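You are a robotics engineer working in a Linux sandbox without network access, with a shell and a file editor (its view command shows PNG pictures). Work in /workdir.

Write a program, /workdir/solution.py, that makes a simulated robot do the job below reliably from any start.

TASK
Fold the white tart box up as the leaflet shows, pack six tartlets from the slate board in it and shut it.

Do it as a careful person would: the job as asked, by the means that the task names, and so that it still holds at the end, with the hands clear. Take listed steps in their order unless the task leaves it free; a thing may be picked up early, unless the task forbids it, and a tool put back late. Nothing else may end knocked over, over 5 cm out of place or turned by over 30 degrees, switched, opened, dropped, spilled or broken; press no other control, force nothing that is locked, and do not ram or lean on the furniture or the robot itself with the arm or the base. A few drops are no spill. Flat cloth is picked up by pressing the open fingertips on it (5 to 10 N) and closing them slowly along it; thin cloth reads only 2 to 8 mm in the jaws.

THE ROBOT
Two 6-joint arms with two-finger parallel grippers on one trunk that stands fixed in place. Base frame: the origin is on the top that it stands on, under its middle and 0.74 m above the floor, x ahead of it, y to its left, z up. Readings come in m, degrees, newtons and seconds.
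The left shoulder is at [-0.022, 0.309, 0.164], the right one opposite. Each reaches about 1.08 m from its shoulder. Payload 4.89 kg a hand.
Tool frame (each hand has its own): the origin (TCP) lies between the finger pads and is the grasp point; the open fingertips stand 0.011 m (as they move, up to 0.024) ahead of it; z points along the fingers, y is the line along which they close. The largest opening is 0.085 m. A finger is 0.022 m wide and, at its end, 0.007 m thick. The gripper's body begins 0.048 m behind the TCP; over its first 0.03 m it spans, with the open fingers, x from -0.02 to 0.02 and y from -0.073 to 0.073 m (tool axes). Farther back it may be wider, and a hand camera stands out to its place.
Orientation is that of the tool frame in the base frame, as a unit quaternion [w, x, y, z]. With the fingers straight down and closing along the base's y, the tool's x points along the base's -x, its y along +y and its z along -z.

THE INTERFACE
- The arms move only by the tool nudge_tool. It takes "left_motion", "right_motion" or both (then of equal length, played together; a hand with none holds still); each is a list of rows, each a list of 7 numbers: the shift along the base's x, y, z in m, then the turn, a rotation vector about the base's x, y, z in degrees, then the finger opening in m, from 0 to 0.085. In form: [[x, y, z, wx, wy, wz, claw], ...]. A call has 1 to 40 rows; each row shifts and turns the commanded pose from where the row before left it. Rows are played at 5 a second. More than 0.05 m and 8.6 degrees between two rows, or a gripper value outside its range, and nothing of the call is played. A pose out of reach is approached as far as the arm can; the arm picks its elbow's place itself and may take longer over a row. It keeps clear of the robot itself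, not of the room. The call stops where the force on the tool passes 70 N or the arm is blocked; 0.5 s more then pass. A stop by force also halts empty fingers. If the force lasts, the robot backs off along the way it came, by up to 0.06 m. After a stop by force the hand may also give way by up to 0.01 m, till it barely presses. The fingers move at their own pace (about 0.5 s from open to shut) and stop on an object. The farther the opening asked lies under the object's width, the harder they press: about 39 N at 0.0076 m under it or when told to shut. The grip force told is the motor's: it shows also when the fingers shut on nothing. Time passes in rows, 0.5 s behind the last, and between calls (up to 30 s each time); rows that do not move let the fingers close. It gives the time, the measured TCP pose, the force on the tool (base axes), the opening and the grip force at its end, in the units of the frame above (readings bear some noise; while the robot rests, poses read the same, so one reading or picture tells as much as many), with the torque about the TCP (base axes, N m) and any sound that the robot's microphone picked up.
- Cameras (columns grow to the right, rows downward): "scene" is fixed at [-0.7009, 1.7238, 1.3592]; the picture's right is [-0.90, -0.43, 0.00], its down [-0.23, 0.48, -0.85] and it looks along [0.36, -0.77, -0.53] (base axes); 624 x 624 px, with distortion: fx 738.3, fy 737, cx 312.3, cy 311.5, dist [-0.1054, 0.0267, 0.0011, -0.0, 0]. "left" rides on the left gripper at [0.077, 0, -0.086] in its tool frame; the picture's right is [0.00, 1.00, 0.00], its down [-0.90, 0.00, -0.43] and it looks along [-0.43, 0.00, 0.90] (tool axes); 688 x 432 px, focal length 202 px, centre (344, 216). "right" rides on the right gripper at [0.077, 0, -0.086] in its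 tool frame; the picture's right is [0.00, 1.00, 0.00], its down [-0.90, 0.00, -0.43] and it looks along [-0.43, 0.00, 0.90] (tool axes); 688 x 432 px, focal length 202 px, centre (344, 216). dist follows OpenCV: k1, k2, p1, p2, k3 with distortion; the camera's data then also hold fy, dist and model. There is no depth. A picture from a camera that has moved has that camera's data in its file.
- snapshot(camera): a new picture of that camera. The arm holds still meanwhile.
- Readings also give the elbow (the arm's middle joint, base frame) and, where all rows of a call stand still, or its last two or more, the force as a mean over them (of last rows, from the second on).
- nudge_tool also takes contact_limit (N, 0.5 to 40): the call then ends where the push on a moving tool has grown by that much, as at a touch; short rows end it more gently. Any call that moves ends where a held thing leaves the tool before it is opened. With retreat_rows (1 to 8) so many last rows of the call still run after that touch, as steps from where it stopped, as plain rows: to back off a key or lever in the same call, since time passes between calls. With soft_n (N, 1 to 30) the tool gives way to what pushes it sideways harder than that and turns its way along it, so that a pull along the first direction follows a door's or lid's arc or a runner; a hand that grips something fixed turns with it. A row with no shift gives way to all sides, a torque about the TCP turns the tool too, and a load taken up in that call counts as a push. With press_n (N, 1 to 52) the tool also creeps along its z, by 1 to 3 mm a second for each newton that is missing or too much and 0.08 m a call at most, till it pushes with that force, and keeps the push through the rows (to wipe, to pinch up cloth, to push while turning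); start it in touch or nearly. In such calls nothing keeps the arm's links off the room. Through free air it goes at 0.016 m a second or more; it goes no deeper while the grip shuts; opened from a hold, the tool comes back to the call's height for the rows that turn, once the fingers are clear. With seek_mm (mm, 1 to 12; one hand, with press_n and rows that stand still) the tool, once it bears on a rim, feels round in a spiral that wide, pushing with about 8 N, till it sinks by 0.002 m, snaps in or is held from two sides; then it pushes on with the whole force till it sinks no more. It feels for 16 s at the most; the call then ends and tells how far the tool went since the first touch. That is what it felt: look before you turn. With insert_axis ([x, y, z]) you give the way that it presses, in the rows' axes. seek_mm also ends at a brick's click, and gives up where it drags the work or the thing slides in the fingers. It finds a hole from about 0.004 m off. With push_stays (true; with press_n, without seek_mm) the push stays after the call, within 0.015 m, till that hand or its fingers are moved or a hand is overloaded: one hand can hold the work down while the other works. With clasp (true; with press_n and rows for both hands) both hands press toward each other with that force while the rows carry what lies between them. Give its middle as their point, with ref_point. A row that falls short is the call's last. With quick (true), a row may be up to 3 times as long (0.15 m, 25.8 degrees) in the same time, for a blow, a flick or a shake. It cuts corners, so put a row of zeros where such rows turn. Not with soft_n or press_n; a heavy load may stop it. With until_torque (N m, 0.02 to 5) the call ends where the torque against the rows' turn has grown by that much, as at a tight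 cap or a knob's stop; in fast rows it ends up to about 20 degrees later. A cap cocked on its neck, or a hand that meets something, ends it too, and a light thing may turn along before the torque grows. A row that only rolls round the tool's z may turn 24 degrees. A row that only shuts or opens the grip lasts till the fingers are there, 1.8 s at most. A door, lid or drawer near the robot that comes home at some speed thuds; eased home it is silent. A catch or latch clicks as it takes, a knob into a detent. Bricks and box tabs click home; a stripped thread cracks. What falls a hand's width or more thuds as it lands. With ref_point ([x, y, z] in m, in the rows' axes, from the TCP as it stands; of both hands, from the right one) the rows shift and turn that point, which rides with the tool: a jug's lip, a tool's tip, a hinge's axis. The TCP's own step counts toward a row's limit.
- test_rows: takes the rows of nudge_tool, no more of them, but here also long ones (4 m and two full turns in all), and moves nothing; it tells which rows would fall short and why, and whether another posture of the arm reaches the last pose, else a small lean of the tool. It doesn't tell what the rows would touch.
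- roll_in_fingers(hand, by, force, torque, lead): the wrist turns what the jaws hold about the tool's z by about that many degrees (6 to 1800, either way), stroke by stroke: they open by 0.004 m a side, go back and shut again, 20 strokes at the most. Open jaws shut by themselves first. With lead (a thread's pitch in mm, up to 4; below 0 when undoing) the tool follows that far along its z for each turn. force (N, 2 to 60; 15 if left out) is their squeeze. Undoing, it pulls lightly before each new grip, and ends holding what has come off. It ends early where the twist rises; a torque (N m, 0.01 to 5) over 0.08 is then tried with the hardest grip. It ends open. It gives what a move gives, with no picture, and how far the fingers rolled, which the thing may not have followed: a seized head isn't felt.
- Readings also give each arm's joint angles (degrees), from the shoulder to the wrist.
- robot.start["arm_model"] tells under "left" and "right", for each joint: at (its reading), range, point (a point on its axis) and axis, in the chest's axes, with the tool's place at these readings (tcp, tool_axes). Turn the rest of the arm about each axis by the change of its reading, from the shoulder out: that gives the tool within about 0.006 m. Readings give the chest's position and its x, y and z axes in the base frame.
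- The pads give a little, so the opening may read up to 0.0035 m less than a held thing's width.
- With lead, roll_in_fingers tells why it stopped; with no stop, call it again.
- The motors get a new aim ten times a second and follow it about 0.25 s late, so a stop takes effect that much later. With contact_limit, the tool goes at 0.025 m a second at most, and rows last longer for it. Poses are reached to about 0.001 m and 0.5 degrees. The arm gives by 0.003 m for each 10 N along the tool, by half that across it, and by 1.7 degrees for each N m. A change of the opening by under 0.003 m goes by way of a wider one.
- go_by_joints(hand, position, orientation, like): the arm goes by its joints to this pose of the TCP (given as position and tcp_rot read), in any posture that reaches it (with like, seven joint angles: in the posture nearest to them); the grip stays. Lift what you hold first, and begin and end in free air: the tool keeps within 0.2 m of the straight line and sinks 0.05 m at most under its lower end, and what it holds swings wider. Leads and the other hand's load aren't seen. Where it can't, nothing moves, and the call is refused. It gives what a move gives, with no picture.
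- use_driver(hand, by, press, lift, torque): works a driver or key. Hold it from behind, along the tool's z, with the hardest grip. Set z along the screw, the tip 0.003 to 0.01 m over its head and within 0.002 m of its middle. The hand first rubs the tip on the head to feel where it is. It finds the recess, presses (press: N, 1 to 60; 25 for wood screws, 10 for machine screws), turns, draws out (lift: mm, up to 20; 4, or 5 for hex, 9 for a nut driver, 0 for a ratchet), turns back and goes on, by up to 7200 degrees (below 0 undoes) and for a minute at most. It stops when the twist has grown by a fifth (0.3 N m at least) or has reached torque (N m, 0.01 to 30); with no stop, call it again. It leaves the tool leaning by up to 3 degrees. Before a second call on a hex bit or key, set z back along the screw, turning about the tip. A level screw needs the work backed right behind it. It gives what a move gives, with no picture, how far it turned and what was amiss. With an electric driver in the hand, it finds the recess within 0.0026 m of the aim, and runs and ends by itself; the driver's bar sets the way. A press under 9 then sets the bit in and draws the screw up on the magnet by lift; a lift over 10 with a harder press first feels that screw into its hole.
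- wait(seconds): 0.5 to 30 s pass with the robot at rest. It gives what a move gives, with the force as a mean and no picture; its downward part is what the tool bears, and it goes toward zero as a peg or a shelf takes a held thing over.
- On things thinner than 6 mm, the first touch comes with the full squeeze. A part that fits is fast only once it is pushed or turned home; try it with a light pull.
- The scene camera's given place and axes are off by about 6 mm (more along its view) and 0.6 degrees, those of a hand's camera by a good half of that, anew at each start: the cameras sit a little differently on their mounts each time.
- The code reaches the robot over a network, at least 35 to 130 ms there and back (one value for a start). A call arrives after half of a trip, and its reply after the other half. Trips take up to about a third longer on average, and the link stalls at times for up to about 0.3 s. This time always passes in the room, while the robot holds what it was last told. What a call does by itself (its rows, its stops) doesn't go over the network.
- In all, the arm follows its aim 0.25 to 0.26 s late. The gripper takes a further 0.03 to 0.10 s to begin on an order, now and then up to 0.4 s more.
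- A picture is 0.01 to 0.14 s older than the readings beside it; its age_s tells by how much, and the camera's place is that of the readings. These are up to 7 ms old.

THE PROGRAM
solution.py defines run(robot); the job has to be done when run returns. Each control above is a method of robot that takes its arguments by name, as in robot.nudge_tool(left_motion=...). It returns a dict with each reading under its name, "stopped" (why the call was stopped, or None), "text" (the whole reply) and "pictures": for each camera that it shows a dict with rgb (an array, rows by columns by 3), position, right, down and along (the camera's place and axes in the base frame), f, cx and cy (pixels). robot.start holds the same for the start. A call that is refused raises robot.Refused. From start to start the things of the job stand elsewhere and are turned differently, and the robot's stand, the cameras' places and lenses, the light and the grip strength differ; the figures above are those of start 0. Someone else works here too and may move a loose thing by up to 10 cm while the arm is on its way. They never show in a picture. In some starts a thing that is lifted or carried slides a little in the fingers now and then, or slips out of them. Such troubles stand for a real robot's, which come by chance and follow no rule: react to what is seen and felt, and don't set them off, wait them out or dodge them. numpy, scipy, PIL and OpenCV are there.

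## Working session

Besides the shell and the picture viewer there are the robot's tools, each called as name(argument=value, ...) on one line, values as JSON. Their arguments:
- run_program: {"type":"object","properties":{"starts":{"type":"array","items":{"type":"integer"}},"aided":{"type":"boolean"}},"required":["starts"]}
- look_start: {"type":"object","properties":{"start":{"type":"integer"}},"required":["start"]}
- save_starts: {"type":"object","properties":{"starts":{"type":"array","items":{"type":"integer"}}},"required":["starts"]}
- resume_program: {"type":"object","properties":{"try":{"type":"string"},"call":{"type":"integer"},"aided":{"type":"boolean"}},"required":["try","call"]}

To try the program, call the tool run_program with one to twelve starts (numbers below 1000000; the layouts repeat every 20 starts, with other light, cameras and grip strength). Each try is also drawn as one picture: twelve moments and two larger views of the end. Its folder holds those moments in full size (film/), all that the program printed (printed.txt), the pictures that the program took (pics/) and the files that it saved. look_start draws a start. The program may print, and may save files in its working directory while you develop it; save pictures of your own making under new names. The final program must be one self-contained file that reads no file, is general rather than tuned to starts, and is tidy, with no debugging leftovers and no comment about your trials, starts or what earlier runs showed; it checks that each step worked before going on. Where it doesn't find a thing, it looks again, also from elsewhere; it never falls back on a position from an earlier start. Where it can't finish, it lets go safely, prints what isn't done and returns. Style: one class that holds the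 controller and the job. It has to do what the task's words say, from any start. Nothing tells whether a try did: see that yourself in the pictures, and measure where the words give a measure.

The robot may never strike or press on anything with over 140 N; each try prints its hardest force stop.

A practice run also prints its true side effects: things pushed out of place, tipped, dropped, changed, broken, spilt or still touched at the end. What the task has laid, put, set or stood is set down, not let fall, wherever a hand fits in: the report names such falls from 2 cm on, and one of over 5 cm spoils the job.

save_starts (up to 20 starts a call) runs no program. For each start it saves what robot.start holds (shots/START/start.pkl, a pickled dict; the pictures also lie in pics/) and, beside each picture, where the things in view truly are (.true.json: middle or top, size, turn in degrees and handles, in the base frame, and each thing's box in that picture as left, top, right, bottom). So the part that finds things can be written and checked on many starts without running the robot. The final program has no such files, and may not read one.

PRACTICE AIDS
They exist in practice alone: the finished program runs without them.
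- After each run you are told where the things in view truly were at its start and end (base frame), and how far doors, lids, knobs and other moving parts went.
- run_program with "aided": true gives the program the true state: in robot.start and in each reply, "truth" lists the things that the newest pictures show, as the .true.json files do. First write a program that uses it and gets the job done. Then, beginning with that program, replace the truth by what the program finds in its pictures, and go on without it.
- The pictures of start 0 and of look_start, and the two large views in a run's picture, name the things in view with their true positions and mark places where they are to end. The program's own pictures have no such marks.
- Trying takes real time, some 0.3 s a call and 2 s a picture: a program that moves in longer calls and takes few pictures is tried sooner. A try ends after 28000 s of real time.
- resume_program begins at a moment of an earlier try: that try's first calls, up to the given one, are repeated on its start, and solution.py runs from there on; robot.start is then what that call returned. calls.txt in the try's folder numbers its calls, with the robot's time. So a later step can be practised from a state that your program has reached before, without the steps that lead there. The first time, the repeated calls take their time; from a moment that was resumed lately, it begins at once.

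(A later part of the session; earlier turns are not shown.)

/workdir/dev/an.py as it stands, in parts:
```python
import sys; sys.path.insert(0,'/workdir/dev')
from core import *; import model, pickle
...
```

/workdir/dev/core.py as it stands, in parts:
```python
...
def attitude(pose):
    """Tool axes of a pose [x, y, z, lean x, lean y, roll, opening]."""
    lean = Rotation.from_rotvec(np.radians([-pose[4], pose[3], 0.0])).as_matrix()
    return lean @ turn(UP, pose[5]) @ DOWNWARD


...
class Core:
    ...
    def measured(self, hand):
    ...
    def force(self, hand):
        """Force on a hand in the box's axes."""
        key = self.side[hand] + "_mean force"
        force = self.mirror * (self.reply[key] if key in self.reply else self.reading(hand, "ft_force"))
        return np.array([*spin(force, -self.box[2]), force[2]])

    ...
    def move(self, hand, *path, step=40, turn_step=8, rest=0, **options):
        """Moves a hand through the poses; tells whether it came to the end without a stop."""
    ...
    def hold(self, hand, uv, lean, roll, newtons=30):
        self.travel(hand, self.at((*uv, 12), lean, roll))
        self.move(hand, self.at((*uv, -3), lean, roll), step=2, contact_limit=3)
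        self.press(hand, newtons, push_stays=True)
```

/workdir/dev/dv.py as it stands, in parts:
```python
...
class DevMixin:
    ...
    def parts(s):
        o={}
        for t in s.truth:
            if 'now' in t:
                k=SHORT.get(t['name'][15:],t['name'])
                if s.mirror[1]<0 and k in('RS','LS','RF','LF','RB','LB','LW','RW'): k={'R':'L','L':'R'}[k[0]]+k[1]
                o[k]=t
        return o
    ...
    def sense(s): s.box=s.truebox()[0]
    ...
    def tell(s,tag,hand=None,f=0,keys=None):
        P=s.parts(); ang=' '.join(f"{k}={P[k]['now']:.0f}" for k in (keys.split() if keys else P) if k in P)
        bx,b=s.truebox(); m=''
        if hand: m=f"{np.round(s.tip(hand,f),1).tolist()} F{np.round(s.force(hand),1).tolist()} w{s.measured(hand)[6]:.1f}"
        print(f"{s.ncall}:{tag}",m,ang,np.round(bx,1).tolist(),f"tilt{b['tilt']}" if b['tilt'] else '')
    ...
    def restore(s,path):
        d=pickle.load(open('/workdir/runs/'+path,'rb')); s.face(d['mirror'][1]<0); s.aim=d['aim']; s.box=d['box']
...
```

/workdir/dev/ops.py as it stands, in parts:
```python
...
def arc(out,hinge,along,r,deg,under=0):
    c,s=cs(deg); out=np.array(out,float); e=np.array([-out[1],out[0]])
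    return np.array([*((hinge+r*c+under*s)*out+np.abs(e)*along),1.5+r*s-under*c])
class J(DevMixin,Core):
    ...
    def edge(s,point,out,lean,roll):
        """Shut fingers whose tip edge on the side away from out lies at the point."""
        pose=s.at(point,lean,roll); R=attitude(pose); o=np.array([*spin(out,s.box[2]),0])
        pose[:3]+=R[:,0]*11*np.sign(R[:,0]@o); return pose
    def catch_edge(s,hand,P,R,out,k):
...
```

View /tmp/a.png

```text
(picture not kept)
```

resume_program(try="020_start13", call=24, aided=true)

```text
start 13: the program ran to its end; ended at 193 s after 89 calls; force stops 0; side effects: tart box is still touched; picture: runs/021_start13/film.png
truly, at the start (base frame, m): white tart box middle [0.066, 0.167, 0.002], turned -11.0 degrees; tartlet middle [0.216, -0.138, 0.021], turned 109.0 degrees; white tart box inside top [0.066, 0.169, 0.003], turned -11.0 degrees; tartlet middle [0.231, -0.216, 0.021], turned 156.0 degrees; tartlet middle [0.155, -0.231, 0.021], turned 62.0 degrees; tartlet middle [0.078, -0.246, 0.021], turned -32.0 degrees; tartlet middle [0.063, -0.167, 0.021], turned -79.0 degrees; tartlet middle [0.14, -0.152, 0.021], turned 15.0 degrees; tart box leaflet middle [0.451, 0.106, 0.133], turned -95.0 degrees; white tart box right front ear middle [0.171, 0.037, 0.002], turned to -0.0 degrees (shut 90.0, open 0.0); white tart box right side middle [0.192, 0.142, 0.002], turned to 0.0 degrees (shut 90.0, open 0.0); slate board middle [0.147, -0.192, 0.006], turned -79.0 degrees; white tart box right back ear middle [0.213, 0.243, 0.002], turned to 0.0 degrees (shut 90.0, open 0.0); white tart box wall top middle [0.04, 0.04, 0.002], turned to -0.0 degrees (shut 90.0, open 0.0); white tart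 box inner wall middle [0.035, 0.015, 0.002], turned to 0.0 degrees (shut 90.0, open 0.0); white tart box front wall middle [0.045, 0.065, 0.002], turned to -0.0 degrees (shut 90.0, open 0.0)
truly, at the end (base frame, m): white tart box middle [0.101, 0.197, 0.002], turned -7.0 degrees; tartlet middle [0.216, -0.138, 0.021], turned 109.0 degrees; tartlet middle [0.231, -0.216, 0.021], turned 156.0 degrees; tartlet middle [0.155, -0.231, 0.021], turned 62.0 degrees; tartlet middle [0.063, -0.167, 0.021], turned -79.0 degrees; white tart box front wall middle [0.089, 0.094, 0.002], turned to 0.1 degrees (shut 90.0, open 0.0); white tart box right side middle [0.229, 0.182, 0.002], turned to 0.5 degrees (shut 90.0, open 0.0); white tart box wall top middle [0.086, 0.068, 0.002], turned to -0.0 degrees (shut 90.0, open 0.0); white tart box inner wall middle [0.083, 0.043, 0.002], turned to -0.0 degrees (shut 90.0, open 0.0); white tart box right back ear middle [0.241, 0.285, 0.002], turned to 0.0 degrees (shut 90.0, open 0.0); white tart box right front ear middle [0.216, 0.076, 0.002], turned to 0.0 degrees (shut 90.0, open 0.0); white tart box left front ear middle [-0.04, 0.107, 0.002], turned to 0.0 degrees (shut 90.0, open 0.0); white tart box left side middle [-0.027, 0.213, 0.002], turned to 0.2 degrees (shut 90.0, open 0.0); white tart box back wall middle [0.113, 0.301, 0.002], turned to 0.0 degrees (shut 90.0, open 0.0); tart box leaflet middle [0.451, 0.106, 0.133], turned -95.0 degrees; white tart box right lid wing middle [0.244, 0.388, 0.002], turned to 0.0 degrees (shut 90.0, open 0.0)
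truly, parts that move: white tart box right front ear turns from 90 (shut) to 0 (open) degrees: -0 at the start, -0 to -0 on the way, 0 at the end; white tart box right side turns from 90 (shut) to 0 (open) degrees: 0 at the start, 0 to 9.5 on the way, 0.5 at the end; white tart box right back ear turns from 90 (shut) to 0 (open) degrees: 0 at the start, 0 to 0.1 on the way, 0 at the end; white tart box wall top turns from 90 (shut) to 0 (open) degrees: -0 at the start, -0 to -0 on the way, -0 at the end; white tart box inner wall turns from 90 (shut) to 0 (open) degrees: 0 at the start, 0 to 0 on the way, -0 at the end; white tart box front wall turns from 90 (shut) to 0 (open) degrees: -0 at the start, -0 to 0.1 on the way, 0.1 at the end; white tart box right lid wing turns from 90 (shut) to 0 (open) degrees: 0 at the start, 0 to 0 on the way, 0 at the end; white tart box back wall turns from 90 (shut) to 0 (open) degrees: -0 at the start, -0 to -0 on the way, 0 at the end
0 2 1 a0.0 ov2.6 F[11, 1] | a6.8 ov2.6 F[14, 0] | a6.8 ov2.6 F[14, 0] | a6.8 ov2.6 F[14, 0]
0 2 4 a0.6 ov3.1 F[11, 1] | a8.5 ov3.0 F[11, -1] | a8.6 ov3.0 F[11, -2] | a8.6 ov3.0 F[11, -1]
0 10 1 a0.3 ov2.9 F[10, 0] | a8.6 ov2.8 F[11, -1] | a8.6 ov2.8 F[13, -2] | a8.6 ov2.8 F[12, -1]
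0 10 4 a0.0 ov2.6 F[10, 0] | a7.7 ov2.5 F[12, -1] | a7.7 ov2.5 F[11, -1] | a7.7 ov2.5 F[11, -1]
3 2 1 a0.0 ov2.3 F[10, 1] | a8.9 ov2.5 F[19, 0] | a8.9 ov2.5 F[18, 0] | a8.9 ov2.5 F[18, 0]
3 2 4 a0.3 ov2.8 F[10, 0] | a9.5 ov2.7 F[18, 0] | a9.5 ov2.7 F[18, -1] | a9.5 ov2.7 F[17, 0]
3 10 4 a0.0 ov2.6 F[9, 2] | a8.1 ov2.6 F[17, -1] | a8.1 ov2.6 F[16, 0] | a8.1 ov2.6 F[16, 0]
-1 2 4 a0.4 ov2.9 F[10, 0] | a8.0 ov2.8 F[8, -4] | a8.0 ov2.8 F[9, -2] | a8.0 ov2.8 F[9, -1]
0 -6 2 a0.2 ov2.8 F[10, 3] | a8.3 ov2.8 F[11, -2] | a8.3 ov2.8 F[12, -1] | a8.3 ov2.8 F[11, -1]
```

```bash
cd /workdir; cat > solution.py <<'E'
import sys; sys.path.insert(0,'/workdir/dev')
from ops import *
def run(robot):
    s=J(robot); s.restore('020_start13/state_placed.pkl')
    for sg,extra,lam2 in((1,3,15),(-1,4,4)):
        s.hold(FAR,(0,-52) if sg>0 else (20,-52),(8,-25) if sg>0 else (18,-20),90 if sg>0 else 45,35); s.sense()
        out=np.array((sg,0)); k='RS' if sg>0 else 'LS'; roll=0 if sg>0 else -180
        def P(r,deg,lam,dz=0,under=0): return s.edge(arc(out,106.5,10 if sg>0 else -22,r,deg,under)+[0,0,dz],out,(sg*lam,0),roll)
        def st():
            a=s.parts()[k]['now']; p=s.measured(NEAR); R=attitude(p); z=(p[:3]+R@[11,0,24])[2]; top=1.5+45.2*cs(a)[1]+1.5*cs(a)[0]
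            return f"a{a:.1f} ov{top-z:.1f} F{np.round(s.force(NEAR)[[0,2]]).astype(int).tolist()}"
        r,dz=s.catch_edge(NEAR,P,45.2,out,k); o=[st()]; r-=extra
        s.move(NEAR,P(r,0,2,dz),step=2)
        for d in(8,14,20,26,32,38,44):
            s.move(NEAR,P(r,d,min(lam2,2+d*0.6),dz),step=3); o.append(st())
        print(' | '.join(o)); o=[]
        s.move(NEAR,P(46,20,10,-2),P(50,0,8,2),step=4); o.append(st())
        s.move(NEAR,P(r+extra+1,0,8,2),step=3)
        for rr,d in((r+extra,10),(r+extra-1,20),(38,30),(37,40),(36,50),(35,60),(34,70),(33,85)):
            s.move(NEAR,P(rr,d,10),step=3); o.append(st())
        print(' | '.join(o))
        s.move(NEAR,*[P(33,d,8,0,1.5) for d in(105,120,135)],P(33,142,8,0,0),step=3,rest=25); s.tell('top',NEAR,0)
        s.move(NEAR,*[P(36,d,8,0,1.5) for d in(130,110,90,70)],P(45,65,8,30),step=6); s.tell('free',NEAR,0)
        s.move(NEAR,rest=25); s.tell('later',NEAR,0)
E
```

```text
(no output)
```

resume_program(try="020_start13", call=24, aided=true)

```text
start 13: the program ran to its end; ended at 164 s after 65 calls; force stops 0; side effects: tart box is still touched; picture: runs/022_start13/film.png
truly, at the start (base frame, m): white tart box middle [0.066, 0.167, 0.002], turned -11.0 degrees; tartlet middle [0.216, -0.138, 0.021], turned 109.0 degrees; white tart box inside top [0.066, 0.169, 0.003], turned -11.0 degrees; tartlet middle [0.231, -0.216, 0.021], turned 156.0 degrees; tartlet middle [0.155, -0.231, 0.021], turned 62.0 degrees; tartlet middle [0.078, -0.246, 0.021], turned -32.0 degrees; tartlet middle [0.063, -0.167, 0.021], turned -79.0 degrees; tartlet middle [0.14, -0.152, 0.021], turned 15.0 degrees; tart box leaflet middle [0.451, 0.106, 0.133], turned -95.0 degrees; white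 tart box right front ear middle [0.171, 0.037, 0.002], turned to -0.0 degrees (shut 90.0, open 0.0); white tart box right side middle [0.192, 0.142, 0.002], turned to 0.0 degrees (shut 90.0, open 0.0); slate board middle [0.147, -0.192, 0.006], turned -79.0 degrees; white tart box right back ear middle [0.213, 0.243, 0.002], turned to 0.0 degrees (shut 90.0, open 0.0); white tart box wall top middle [0.04, 0.04, 0.002], turned to -0.0 degrees (shut 90.0, open 0.0); white tart box inner wall middle [0.035, 0.015, 0.002], turned to 0.0 degrees (shut 90.0, open 0.0); white tart box front wall middle [0.045, 0.065, 0.002], turned to -0.0 degrees (shut 90.0, open 0.0)
truly, at the end (base frame, m): white tart box middle [0.107, 0.198, 0.002], turned -9.0 degrees; white tart box inside top [0.107, 0.2, 0.003], turned -9.0 degrees; tartlet middle [0.231, -0.216, 0.021], turned 156.0 degrees; tartlet middle [0.155, -0.231, 0.021], turned 62.0 degrees; tartlet middle [0.063, -0.167, 0.021], turned -79.0 degrees; tartlet middle [0.14, -0.152, 0.021], turned 15.0 degrees; white tart box front wall middle [0.091, 0.095, 0.002], turned to 0.1 degrees (shut 90.0, open 0.0); white tart box wall top middle [0.087, 0.069, 0.002], turned to -0.0 degrees (shut 90.0, open 0.0); white tart box left side middle [-0.02, 0.217, 0.005], turned to 8.0 degrees (shut 90.0, open 0.0); white tart box right front ear middle [0.201, 0.076, 0.023], turned to -0.9 degrees (shut 90.0, open 0.0); white tart box inner wall middle [0.084, 0.044, 0.002], turned to -0.0 degrees (shut 90.0, open 0.0); white tart box right side middle [0.217, 0.181, 0.024], turned to 78.7 degrees (shut 90.0, open 0.0); white tart box left front ear middle [-0.036, 0.112, 0.005], turned to 0.0 degrees (shut 90.0, open 0.0);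 white tart box left back ear middle [-0.005, 0.32, 0.005], turned to 0.2 degrees (shut 90.0, open 0.0); white tart box back wall middle [0.123, 0.301, 0.002], turned to 0.0 degrees (shut 90.0, open 0.0); white tart box right back ear middle [0.233, 0.284, 0.023], turned to -0.9 degrees (shut 90.0, open 0.0)
truly, parts that move: white tart box right front ear turns from 90 (shut) to 0 (open) degrees: -0 at the start, -4.4 to -0 on the way, -0.9 at the end; white tart box right side turns from 90 (shut) to 0 (open) degrees: 0 at the start, 0 to 136.6 on the way, 78.7 at the end; white tart box right back ear turns from 90 (shut) to 0 (open) degrees: 0 at the start, -4.4 to 0.1 on the way, -0.9 at the end; white tart box wall top turns from 90 (shut) to 0 (open) degrees: -0 at the start, -0 to -0 on the way, -0 at the end; white tart box inner wall turns from 90 (shut) to 0 (open) degrees: 0 at the start, 0 to 0 on the way, -0 at the end; white tart box front wall turns from 90 (shut) to 0 (open) degrees: -0 at the start, -0 to 0.1 on the way, 0.1 at the end; white tart box back wall turns from 90 (shut) to 0 (open) degrees: -0 at the start, -0 to -0 on the way, 0 at the end; white tart box left side turns from 90 (shut) to 0 (open) degrees: 0.2 at the start, 0 to 27.4 on the way, 8 at the end
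10:edge dz-0.6 r40.7 [162.3, 9.8, 0.1] F[10.2, 1.8, 3.2] w0.0 RS=-0 [105.6, 196.0, -9.0] 
a-0.0 ov2.6 F[10, 3] | a6.7 ov2.7 F[11, -1] | a11.5 ov2.4 F[12, -1] | a15.4 ov1.8 F[15, -1] | a21.6 ov1.6 F[14, 0] | a25.9 ov1.5 F[15, 2] | a30.4 ov1.5 F[16, 4] | a36.0 ov1.6 F[13, 5]
a14.2 ov11.0 F[0, 4] | a16.0 ov7.3 F[1, 0] | a23.6 ov6.8 F[3, 0] | a31.3 ov6.8 F[6, 0] | a40.0 ov6.6 F[9, 2] | a49.7 ov7.8 F[7, 1] | a57.4 ov9.1 F[5, 1] | a66.5 ov10.9 F[5, 1] | a79.5 ov13.5 F[3, 1]
29:top [94.7, 10.0, 21.3] F[2.5, -0.0, 7.7] w0.0 RS=137 FW=0 WT=-0 IW=-0 RB=-4 RF=-4 LF=0 BW=0 LS=0 RW=0 [104.0, 196.8, -8.6] 
30:free [137.9, 10.6, 69.2] F[-0.8, -0.3, 0.6] w0.0 FW=0 WT=-0 RS=79 IW=-0 RF=-1 RB=-1 LF=0 LS=0 BW=0 [104.0, 197.0, -8.6] 
31:later [138.0, 10.5, 69.1] F[-0.1, 0.1, -0.1] w0.0 FW=0 WT=-0 RS=79 IW=-0 RF=-1 RB=-1 LF=0 LS=0 BW=0 [104.2, 197.0, -8.6] 
44:edge dz-1.4 r36.4 [-161.9, -21.1, 0.3] F[-5.9, 1.9, 4.0] w0.0 LS=0 [105.2, 197.2, -8.4] 
   !! miss 49 near 12
   !! miss 50 near 13
   !! miss 51 near 13
   !! miss 52 near 13
a0.0 ov2.4 F[-6, 4] | a3.9 ov2.6 F[-8, -1] | a7.8 ov2.4 F[-10, -2] | a11.8 ov2.3 F[-11, -1] | a15.2 ov1.8 F[-10, -2] | a18.2 ov1.4 F[-12, -1] | a23.1 ov1.1 F[-17, 2] | a27.4 ov1.2 F[-16, 2]
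a8.0 ov6.1 F[1, 1] | a8.0 ov2.3 F[0, 0] | a8.0 ov-4.3 F[0, 0] | a8.0 ov-11.7 F[0, 0] | a8.0 ov-16.0 F[1, 0] | a8.0 ov-18.9 F[0, 0] | a8.0 ov-22.3 F[0, -1] | a8.0 ov-23.4 F[1, 0] | a8.0 ov-24.7 F[1, 0]
63:top [-100.1, -22.1, 20.2] F[-0.1, -0.0, 0.1] w0.0 LS=8 FW=0 WT=-0 LF=0 RF=-1 IW=-0 RS=79 LB=0 BW=0 RB=-1 [107.0, 198.0, -8.6] 
64:free [-144.7, -21.6, 70.0] F[0.1, -1.1, -0.5] w0.0 FW=0 WT=-0 LS=8 RF=-1 IW=-0 RS=79 LF=0 LB=0 BW=0 RB=-1 [107.0, 198.0, -8.6] 
65:later [-144.8, -21.7, 69.9] F[0.1, 0.1, 0.1] w0.0 FW=0 WT=-0 LS=8 RF=-1 IW=-0 RS=79 LF=0 LB=0 BW=0 RB=-1 [107.0, 198.0, -8.6]
```

```bash
cd /workdir; ls; ls dev runs; cat solution.py; echo ------; cat dev/core.py
```

```text
dev
pics
runs
shots
solution.py
start0
dev:
__pycache__
an.py
card.py
core.py
dv.py
geo.py
lib.py
model.py
ops.py

runs:
002_start18
003_start11
004_start11
005_start11
006_start11
007_start11
008_start11
009_start4
010_start11
011_start11
012_start11
013_start11
014_start15
014_start5
014_start7
014_start9
015_start11
016_start11
017_start17
018_start17
019_start17
020_start13
021_start13
022_start13
import sys; sys.path.insert(0,'/workdir/dev')
from ops import *
def run(robot):
    s=J(robot); s.restore('020_start13/state_placed.pkl')
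    for sg,extra,lam2 in((1,3,15),(-1,4,4)):
        s.hold(FAR,(0,-52) if sg>0 else (20,-52),(8,-25) if sg>0 else (18,-20),90 if sg>0 else 45,35); s.sense()
        out=np.array((sg,0)); k='RS' if sg>0 else 'LS'; roll=0 if sg>0 else -180
        def P(r,deg,lam,dz=0,under=0): return s.edge(arc(out,106.5,10 if sg>0 else -22,r,deg,under)+[0,0,dz],out,(sg*lam,0),roll)
        def st():
            a=s.parts()[k]['now']; p=s.measured(NEAR); R=attitude(p); z=(p[:3]+R@[11,0,24])[2]; top=1.5+45.2*cs(a)[1]+1.5*cs(a)[0]
            return f"a{a:.1f} ov{top-z:.1f} F{np.round(s.force(NEAR)[[0,2]]).astype(int).tolist()}"
        r,dz=s.catch_edge(NEAR,P,45.2,out,k); o=[st()]; r-=extra
        s.move(NEAR,P(r,0,2,dz),step=2)
        for d in(8,14,20,26,32,38,44):
            s.move(NEAR,P(r,d,min(lam2,2+d*0.6),dz),step=3); o.append(st())
        print(' | '.join(o)); o=[]
        s.move(NEAR,P(46,20,10,-2),P(50,0,8,2),step=4); o.append(st())
        s.move(NEAR,P(r+extra+1,0,8,2),step=3)
        for rr,d in((r+extra,10),(r+extra-1,20),(38,30),(37,40),(36,50),(35,60),(34,70),(33,85)):
            s.move(NEAR,P(rr,d,10),step=3); o.append(st())
        print(' | '.join(o))
        s.move(NEAR,*[P(33,d,8,0,1.5) for d in(105,120,135)],P(33,142,8,0,0),step=3,rest=25); s.tell('top',NEAR,0)
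        s.move(NEAR,*[P(36,d,8,0,1.5) for d in(130,110,90,70)],P(45,65,8,30),step=6); s.tell('free',NEAR,0)
        s.move(NEAR,rest=25); s.tell('later',NEAR,0)
------
import numpy as np
from scipy.spatial.transform import Rotation

NEAR, FAR = "near", "far"
UP = np.array([0.0, 0.0, 1.0])
DOWNWARD = np.diag([-1.0, 1.0, -1.0])


class Trouble(Exception):
    """A step did not work."""


def turn(axis, degrees):
    axis = np.asarray(axis, float)
    return Rotation.from_rotvec(axis / np.linalg.norm(axis) * np.radians(degrees)).as_matrix()


def cs(degrees):
    return np.cos(np.radians(degrees)), np.sin(np.radians(degrees))


def spin(xy, degrees):
    c, s = cs(degrees)
    return np.array([c * xy[0] - s * xy[1], s * xy[0] + c * xy[1]])


def attitude(pose):
    """Tool axes of a pose [x, y, z, lean x, lean y, roll, opening]."""
    lean = Rotation.from_rotvec(np.radians([-pose[4], pose[3], 0.0])).as_matrix()
    return lean @ turn(UP, pose[5]) @ DOWNWARD


def tip_offset(opening, finger):
    depth = np.interp(opening, [0, 20, 40, 60, 85], [24, 24.2, 22.5, 19, 11])
    return np.array([0.0, finger * opening / 2, depth])


def hand_pose(tip, lean=(0, 0), roll=0, opening=0, finger=0):
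    pose = np.array([0, 0, 0, lean[0], lean[1], roll, opening], float)
    pose[:3] = np.asarray(tip, float) - attitude(pose) @ tip_offset(opening, finger)
    return pose


class Core:
    def __init__(self, robot, mirrored=False):
        self.robot = robot
        self.reply = robot.start
        self.box = np.zeros(3)
        self.face(mirrored)

    def face(self, mirrored):
        self.mirror = np.array([1.0, -1.0 if mirrored else 1.0, 1.0])
        self.side = {NEAR: "right", FAR: "left"} if mirrored else {NEAR: "left", FAR: "right"}
        self.aim = {}
        for hand in (NEAR, FAR):
            self.aim[hand] = self.measured(hand)

    def reading(self, hand, name):
        return self.reply[self.side[hand] + "_" + name]

    def measured(self, hand):
        w, x, y, z = self.reading(hand, "tcp_rot")
        axes = Rotation.from_quat([x, y, z, w]).as_matrix() * np.outer(self.mirror, self.mirror)
        tilt = np.degrees(np.arccos(np.clip(-axes[2, 2], -1, 1)))
        lean = -axes[:2, 2] * tilt / max(np.hypot(*axes[:2, 2]), 1e-9)
        pose = np.array([*(1000 * self.mirror * self.reading(hand, "position")), *lean, 0.0,
                         np.clip(1000 * self.reading(hand, "grip_width"), 0, 85)])
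        across = attitude(pose).T @ axes[:, 1]
        joints = self.reading(hand, "joint angles")
        expected = (joints[6] - joints[0]) * (1 if hand == NEAR else -1)
        pose[5] = expected + (np.degrees(np.arctan2(across[0], across[1])) - expected + 180) % 360 - 180
        return pose

    def force(self, hand):
        """Force on a hand in the box's axes."""
        key = self.side[hand] + "_mean force"
        force = self.mirror * (self.reply[key] if key in self.reply else self.reading(hand, "ft_force"))
        return np.array([*spin(force, -self.box[2]), force[2]])

    def at(self, tip, lean=(0, 0), roll=0, opening=0, finger=0):
        """Hand pose for a fingertip place, lean and roll given in the box's frame."""
        yaw = self.box[2]
        return hand_pose([*(self.box[:2] + spin(tip, yaw)), tip[2]], spin(lean, yaw), roll + yaw, opening, finger)

    def tip(self, hand, finger=0):
        pose = self.measured(hand)
        point = pose[:3] + attitude(pose) @ tip_offset(pose[6], finger)
        return np.array([*spin(point[:2] - self.box[:2], -self.box[2]), point[2]])

    def row(self, a, b):
        twist = Rotation.from_matrix(attitude(b) @ attitude(a).T).as_rotvec(degrees=True)
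        twist *= self.mirror * self.mirror[1]
        return [*map(float, (b - a)[:3] * self.mirror / 1000), *map(float, twist), float(np.clip(b[6], 0, 85) / 1000)]

    def move(self, hand, *path, step=40, turn_step=8, rest=0, **options):
        """Moves a hand through the poses; tells whether it came to the end without a stop."""
        poses = [self.aim[hand]]
        for goal in path:
            change = goal - poses[-1]
            swing = np.hypot(*change[3:5]) + abs(change[5])
            count = int(np.ceil(max(np.linalg.norm(change[:3]) / step, swing / turn_step, 1e-6)))
            poses += list(np.linspace(poses[-1], goal, count + 1)[1:])
        poses += [poses[-1]] * rest
        for first in range(0, len(poses) - 1, 40):
            part = poses[first:first + 41]
            rows = [self.row(a, b) for a, b in zip(part, part[1:])]
            self.send(hand, part, rows, options)
            self.aim[hand] = part[-1]
            if self.reply["stopped"] or "press_n" in options:
                self.aim[hand] = np.append(self.measured(hand)[:6], part[-1][6])
            if self.reply["stopped"]:
                return False
        return True

    def send(self, hand, part, rows, options):
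        self.reply = self.robot.nudge_tool(**{self.side[hand] + "_motion": rows}, **options)

    def shifted(self, hand, dx=0, dy=0, dz=0, opening=None):
        pose = self.aim[hand] + [dx, dy, dz, 0, 0, 0, 0]
        if opening is not None:
            pose[6] = opening
        return pose

    def travel(self, hand, goal, height=150):
        """Up, across and down to a pose."""
        start, over = self.aim[hand].copy(), goal.copy()
        start[2] = max(start[2], height)
        over[2] = max(over[2], height)
        done = self.move(hand, start, over, goal)
        now = self.measured(hand)
        if np.linalg.norm((now - goal)[:3]) > 1.5:
            self.aim[hand] = np.append(now[:6], goal[6])
            done = self.move(hand, goal, step=10)
        return done

    def press(self, hand, newtons, **options):
        return self.move(hand, rest=4, press_n=newtons, insert_axis=[0, 0, -1], **options)

    def hold(self, hand, uv, lean, roll, newtons=30):
        self.travel(hand, self.at((*uv, 12), lean, roll))
        self.move(hand, self.at((*uv, -3), lean, roll), step=2, contact_limit=3)
        self.press(hand, newtons, push_stays=True)
```

```bash
cd /workdir; cat dev/dv.py; echo ------; cat dev/ops.py; echo ------; cat dev/card.py
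```

```text
import sys; sys.path.insert(0,'/workdir/dev')
from core import *
import pickle, model
from PIL import Image
from lib import SHORT
PIV={'RS':(106.5,0),'LS':(-106.5,0),'FW':(0,-81.5),'BW':(0,81.5)}
class DevMixin:
    ncall=0; stage=''; worst=None
    def parts(s):
        o={}
        for t in s.truth:
            if 'now' in t:
                k=SHORT.get(t['name'][15:],t['name'])
                if s.mirror[1]<0 and k in('RS','LS','RF','LF','RB','LB','LW','RW'): k={'R':'L','L':'R'}[k[0]]+k[1]
                o[k]=t
        return o
    @property
    def truth(s): return s.reply.get('truth',[])
    def truebox(s):
        b=[t for t in s.truth if t['name']=='white tart box'][0]
        c=np.array(b['centre'][:2])*1000*s.mirror[:2]; yaw=b['yaw'] if s.mirror[1]>0 else (360-b['yaw'])%360-180
        P=s.parts(); A=[(0,0)];Bq=[c]
        for k,v in PIV.items():
            if k in P: A.append(v);Bq.append(np.array(P[k]['pivot'][:2])*1000*s.mirror[:2])
        A=np.array([spin(a,yaw) for a in A]);Bq=np.array(Bq)
        a=A-A.mean(0);q=Bq-Bq.mean(0)
        d=np.degrees((a[:,0]*q[:,1]-a[:,1]*q[:,0]).sum()/((a*a).sum()+50**2))
        return np.array([*(Bq.mean(0)-spin(A.mean(0),d)),yaw+d]),b
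    def sense(s): s.box=s.truebox()[0]
    def send(s,hand,part,rows,options):
        super().send(hand,part,rows,options); s.ncall+=1
        st=s.reply['stopped']
        if st and 'left the tool' not in st and not('contact_limit' in options and 'changed by' in st): print('   !!',s.ncall,hand,st[:150])
        ex=[l for l in s.reply['text'].split('\n') if l and not l.startswith(('left','right','time_s','chest','head pan','stopped in','stops so'))]
        if ex: print('   ..',s.ncall,' | '.join(e[:120] for e in ex))
        miss=np.linalg.norm(s.measured(hand)[:3]-part[-1][:3])
        if not st and miss>12: print('   !! miss',s.ncall,hand,round(miss))
        other=s.aim[FAR if hand==NEAR else NEAR]
        LOG.append((s.stage,s.ncall,hand,part,other.copy(),s.box.copy()))
    def tell(s,tag,hand=None,f=0,keys=None):
        P=s.parts(); ang=' '.join(f"{k}={P[k]['now']:.0f}" for k in (keys.split() if keys else P) if k in P)
        bx,b=s.truebox(); m=''
        if hand: m=f"{np.round(s.tip(hand,f),1).tolist()} F{np.round(s.force(hand),1).tolist()} w{s.measured(hand)[6]:.1f}"
        print(f"{s.ncall}:{tag}",m,ang,np.round(bx,1).tolist(),f"tilt{b['tilt']}" if b['tilt'] else '')
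    def snap(s,cam,name=None):
        r=s.robot.snapshot(camera=s.side.get(cam,cam)); s.ncall+=1
        s.reply=dict(s.reply,truth=r.get('truth',[]))
        if name: pickle.dump(r,open(name+'.pkl','wb')); Image.fromarray(r['pictures'][s.side.get(cam,cam)]['rgb']).save(name+'.png')
        return r
    def mark(s,name):
        pickle.dump(dict(aim=s.aim,box=s.box,mirror=s.mirror),open(f'state_{name}.pkl','wb')); print(f'== {name} at call {s.ncall}'); s.stage=name
    def restore(s,path):
        d=pickle.load(open('/workdir/runs/'+path,'rb')); s.face(d['mirror'][1]<0); s.aim=d['aim']; s.box=d['box']
LOG=[]
def savelog(): pickle.dump(LOG,open('log.pkl','wb'))
------
from dv import *
def arc(out,hinge,along,r,deg,under=0):
    c,s=cs(deg); out=np.array(out,float); e=np.array([-out[1],out[0]])
    return np.array([*((hinge+r*c+under*s)*out+np.abs(e)*along),1.5+r*s-under*c])
class J(DevMixin,Core):
    def drag_to(s,goal,uv=(30,-30),lean=(5,-8)):
        for k in range(8):
            s.sense(); e=np.array(goal)-s.box[:2]
            if np.linalg.norm(e)<3: break
            d=e/0.8; d*=min(1,70/np.linalg.norm(d))
            roll=(np.degrees(np.arctan2(d[1],d[0]))-10)%180+10-s.box[2]
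            s.travel(FAR,s.at((*uv,12),lean,roll),90); s.move(FAR,s.at((*uv,-3),lean,roll),step=2,contact_limit=3); s.press(FAR,10)
            s.move(FAR,s.shifted(FAR,*d),step=4,press_n=10,insert_axis=[0,0,-1]); s.move(FAR,s.shifted(FAR,dz=20)); s.tell(f'drag {np.round(d)}',keys='x')
    def edge(s,point,out,lean,roll):
        """Shut fingers whose tip edge on the side away from out lies at the point."""
        pose=s.at(point,lean,roll); R=attitude(pose); o=np.array([*spin(out,s.box[2]),0])
        pose[:3]+=R[:,0]*11*np.sign(R[:,0]@o); return pose
    def catch_edge(s,hand,P,R,out,k):
        s.travel(hand,P(R+6,0,2,10),120)
        dz=-2.5
        for i in range(4):
            s.move(hand,P(R+6,0,2,dz),step=3,rest=2); f=s.force(hand)[2]
            if 1<f<6: break
            dz+=(f-3)/3.5 if f>1 else -1
        r=R-3
        for i in range(5):
            s.move(hand,P(r,0,2,dz),step=1.5,rest=2); f=s.force(hand)[:2]@out
            if 7.5<f<12: break
            r-=np.clip((9.5-f)/3,-2,2.5)
        s.tell(f'edge dz{dz:.1f} r{r:.1f}',hand,0,k); return r,dz
    def fold_side(s,sg,top=146):
        out=np.array((sg,0)); v=10 if sg>0 else -22; roll=0 if sg>0 else -180; k='RS RF RB' if sg>0 else 'LS LF LB'
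        def P(r,deg,lam,dz=0,under=0): return s.edge(arc(out,106.5,v,r,deg,under)+[0,0,dz],out,(sg*lam,0),roll)
        r,dz=s.catch_edge(NEAR,P,45.2,out,k)
        s.move(NEAR,P(r-1,5,5,dz),P(r-2,10,9,dz),P(r-2,16,12,dz),step=1.2,rest=2); s.tell('16',NEAR,0,k)
        s.move(NEAR,P(r-2,22,14,dz),P(r-2,28,14,dz),step=1.5,rest=2); s.tell('28',NEAR,0,k)
        s.move(NEAR,P(46,15,10,-2),P(49,0,8,0),step=3,rest=2); s.tell('back',NEAR,0,k)
        s.move(NEAR,P(r+1,0,8,0),P(r-1,15,10,-2),P(r-3,30,12,-2),step=2.5,rest=2); s.tell('30',NEAR,0,k)
        s.move(NEAR,P(36,45,12),P(34,60,12),step=2.5,rest=2); s.tell('60',NEAR,0,k)
        s.move(NEAR,*[P(33,d,8,0,1.5) for d in(75,90,105,120,135)],P(33,top,8,0,0),step=3,rest=25); s.tell('top',NEAR,0,k)
        s.move(NEAR,*[P(36,d,8,0,1.5) for d in(130,110,90,70)],P(45,65,8,30),step=6); s.tell('free',NEAR,0,k)
    def fold_ear(s,hand,sg,end,lean,roll,z=14,top=150):
        k=('R' if sg>0 else 'L'); k=f"{k}S {k}{'F' if end<0 else 'B'}"
        R=attitude([0,0,0,*lean,roll]); rise=(46-z)/-R[2,2]
        corners=np.array([R@[x,y*(7 if h==0 else 12),-h] for x in(-11,11) for y in(-1,1) for h in(0,8,rise)])
        def P(deg,dz=0,r=32):
            c,si=cs(deg); along=np.array([-sg*si,end*c]); back=np.array([sg*c,end*si])
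            depth=corners[:,:2]@back; wgt=np.exp(-(depth-depth.min())/2); touch=wgt@corners[:,:2]/wgt.sum()
            return s.at((*(np.array([106.5*sg,78.2*end])+along*(r-touch@along)+back*(1.5-depth.min())),z+dz),lean,roll)
        s.travel(hand,P(-22,45),110); s.move(hand,P(-22),step=10); s.tell('ear0',hand,0,k)
        s.move(hand,*[P(d) for d in range(-15,91,15)],step=5,rest=2); s.tell('ear90',hand,0,k)
        s.move(hand,*[P(d) for d in np.linspace(105,top,4)],step=4,rest=15); s.tell('eartop',hand,0,k)
        s.move(hand,P(125),P(100),P(75),P(65),P(65,55),step=8); s.tell('earfree',hand,0,k)
    def park_near(s): s.travel(NEAR,np.array([30,190,380,0,0,-90,0.]),200)
------
from core import *
def _panels():
    P={'base':(None,None,None,[(-106.5,-81.5),(106.5,-81.5),(106.5,81.5),(-106.5,81.5)])}
    band=lambda u,a,b:[(-u,a),(u,a),(u,b),(-u,b)]
    P['FW']=('base',(0,-81.5),(0,-1),band(106.5,-126.7,-81.5))
    P['WT']=('FW',(0,-126.7),(0,-1),band(106.5,-133.4,-126.7))
    P['IW']=('WT',(0,-133.4),(0,-1),band(103,-175,-133.4))
    P['BW']=('base',(0,81.5),(0,1),band(106.5,81.5,126.7))
    P['LID']=('BW',(0,126.7),(0,1),band(103,126.7,280))
    P['FL']=('LID',(0,280),(0,1),[(-97,280),(97,280),(87,316),(-87,316)])
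    for s,n in((1,'R'),(-1,'L')):
        m=lambda pts:[(s*u,v) for u,v in pts]
        P[n+'S']=('base',(s*106.5,0),(s,0),m([(106.5,-78.2),(151.7,-78.2),(151.7,78.2),(106.5,78.2)]))
        P[n+'F']=(n+'S',(0,-78.2),(0,-1),m([(109,-78.2),(109,-135.5),(141,-135.5),(150.5,-120.5),(150.5,-78.2)]))
        P[n+'B']=(n+'S',(0,78.2),(0,1),m([(109,78.2),(109,128.8),(141,128.8),(150.5,113.8),(150.5,78.2)]))
        P[n+'W']=('LID',(s*103,0),(s,0),m([(103,133),(120,140),(133,155),(138.5,173),(138.5,259),(103,272)]))
    return P
PANELS=_panels()
def frames(ang):
    T={}
    for n,(par,h,o,_) in PANELS.items():
        if par is None: T[n]=(np.eye(3),np.zeros(3)); continue
        R=turn((o[1],-o[0],0),ang.get(n,0)); h=np.array([*h,1.5]); Rp,tp=T[par]
        T[n]=(Rp@R,Rp@(h-R@h)+tp)
    return T
import cv2
def _grid(poly):
    poly=np.array(poly,np.float32); lo,hi=poly.min(0),poly.max(0)
    g=[(u,v) for u in np.linspace(lo[0],hi[0],int((hi[0]-lo[0])/6)+2) for v in np.linspace(lo[1],hi[1],int((hi[1]-lo[1])/6)+2) if cv2.pointPolygonTest(poly,(float(u),float(v)),True)>-0.1]
    return np.column_stack([g,np.full(len(g),1.5)])
GRID={n:_grid(p[3]) for n,p in PANELS.items()}
def cloud(box,ang,names=None):
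    T=frames(ang); out={}
    for n in names or PANELS:
        X=GRID[n]@T[n][0].T+T[n][1]; out[n]=X@turn(UP,box[2]).T+[box[0],box[1],0]
    return out
def handboxes(w):
    t=tip_offset(w,0)[2]; B=[]
    for s in(1,-1):
        B+=[('pad',11,(s*w/2,s*(w/2+7)),(t-37.5,t)),('plate',11,(s*(w/2+7),s*(w/2+12)),(t-48,t-7)),('knuckle',15,(s*w/2,s*(w/2+32)),(t-66,t-44))]
    k=62+w*11/85
    B+=[('links',20,(-k,k),(-95,-55)),('palm',20,(-35,35),(-60,-48)),('body',38,(-38,38),(-200,-80))]
    out=[(n,np.array([0,sum(y)/2,sum(z)/2]),np.array([x,abs(y[1]-y[0])/2,abs(z[1]-z[0])/2])) for n,x,y,z in B]
    return out+[('cam',np.array([83,0,-102]),np.array([20,21,20])),('arm',np.array([50,0,-122]),np.array([30,18,12])),('box',np.array([-43,0,-105]),np.array([10,20,20]))]
def handgap(pose,C,skip=()):
    R=attitude(pose); best=(1e9,)
    for pn,X in C.items():
        L=(X-pose[:3])@R
        for n,c,h in handboxes(pose[6]):
            if (pn,n) in skip or ('*',n) in skip or (pn,'*') in skip: continue
            d=np.abs(L-c)-h; g=(np.linalg.norm(np.maximum(d,0),axis=1)+np.minimum(d.max(1),0)).min()-1.5
            if g<best[0]: best=(round(float(g),1),pn,n)
    return best
def tablegap(pose):
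    R=attitude(pose); return min((round(float(pose[2]+(R@c)[2]-np.abs(R[2])@h),1),n) for n,c,h in handboxes(pose[6]) if n!='pad')
```

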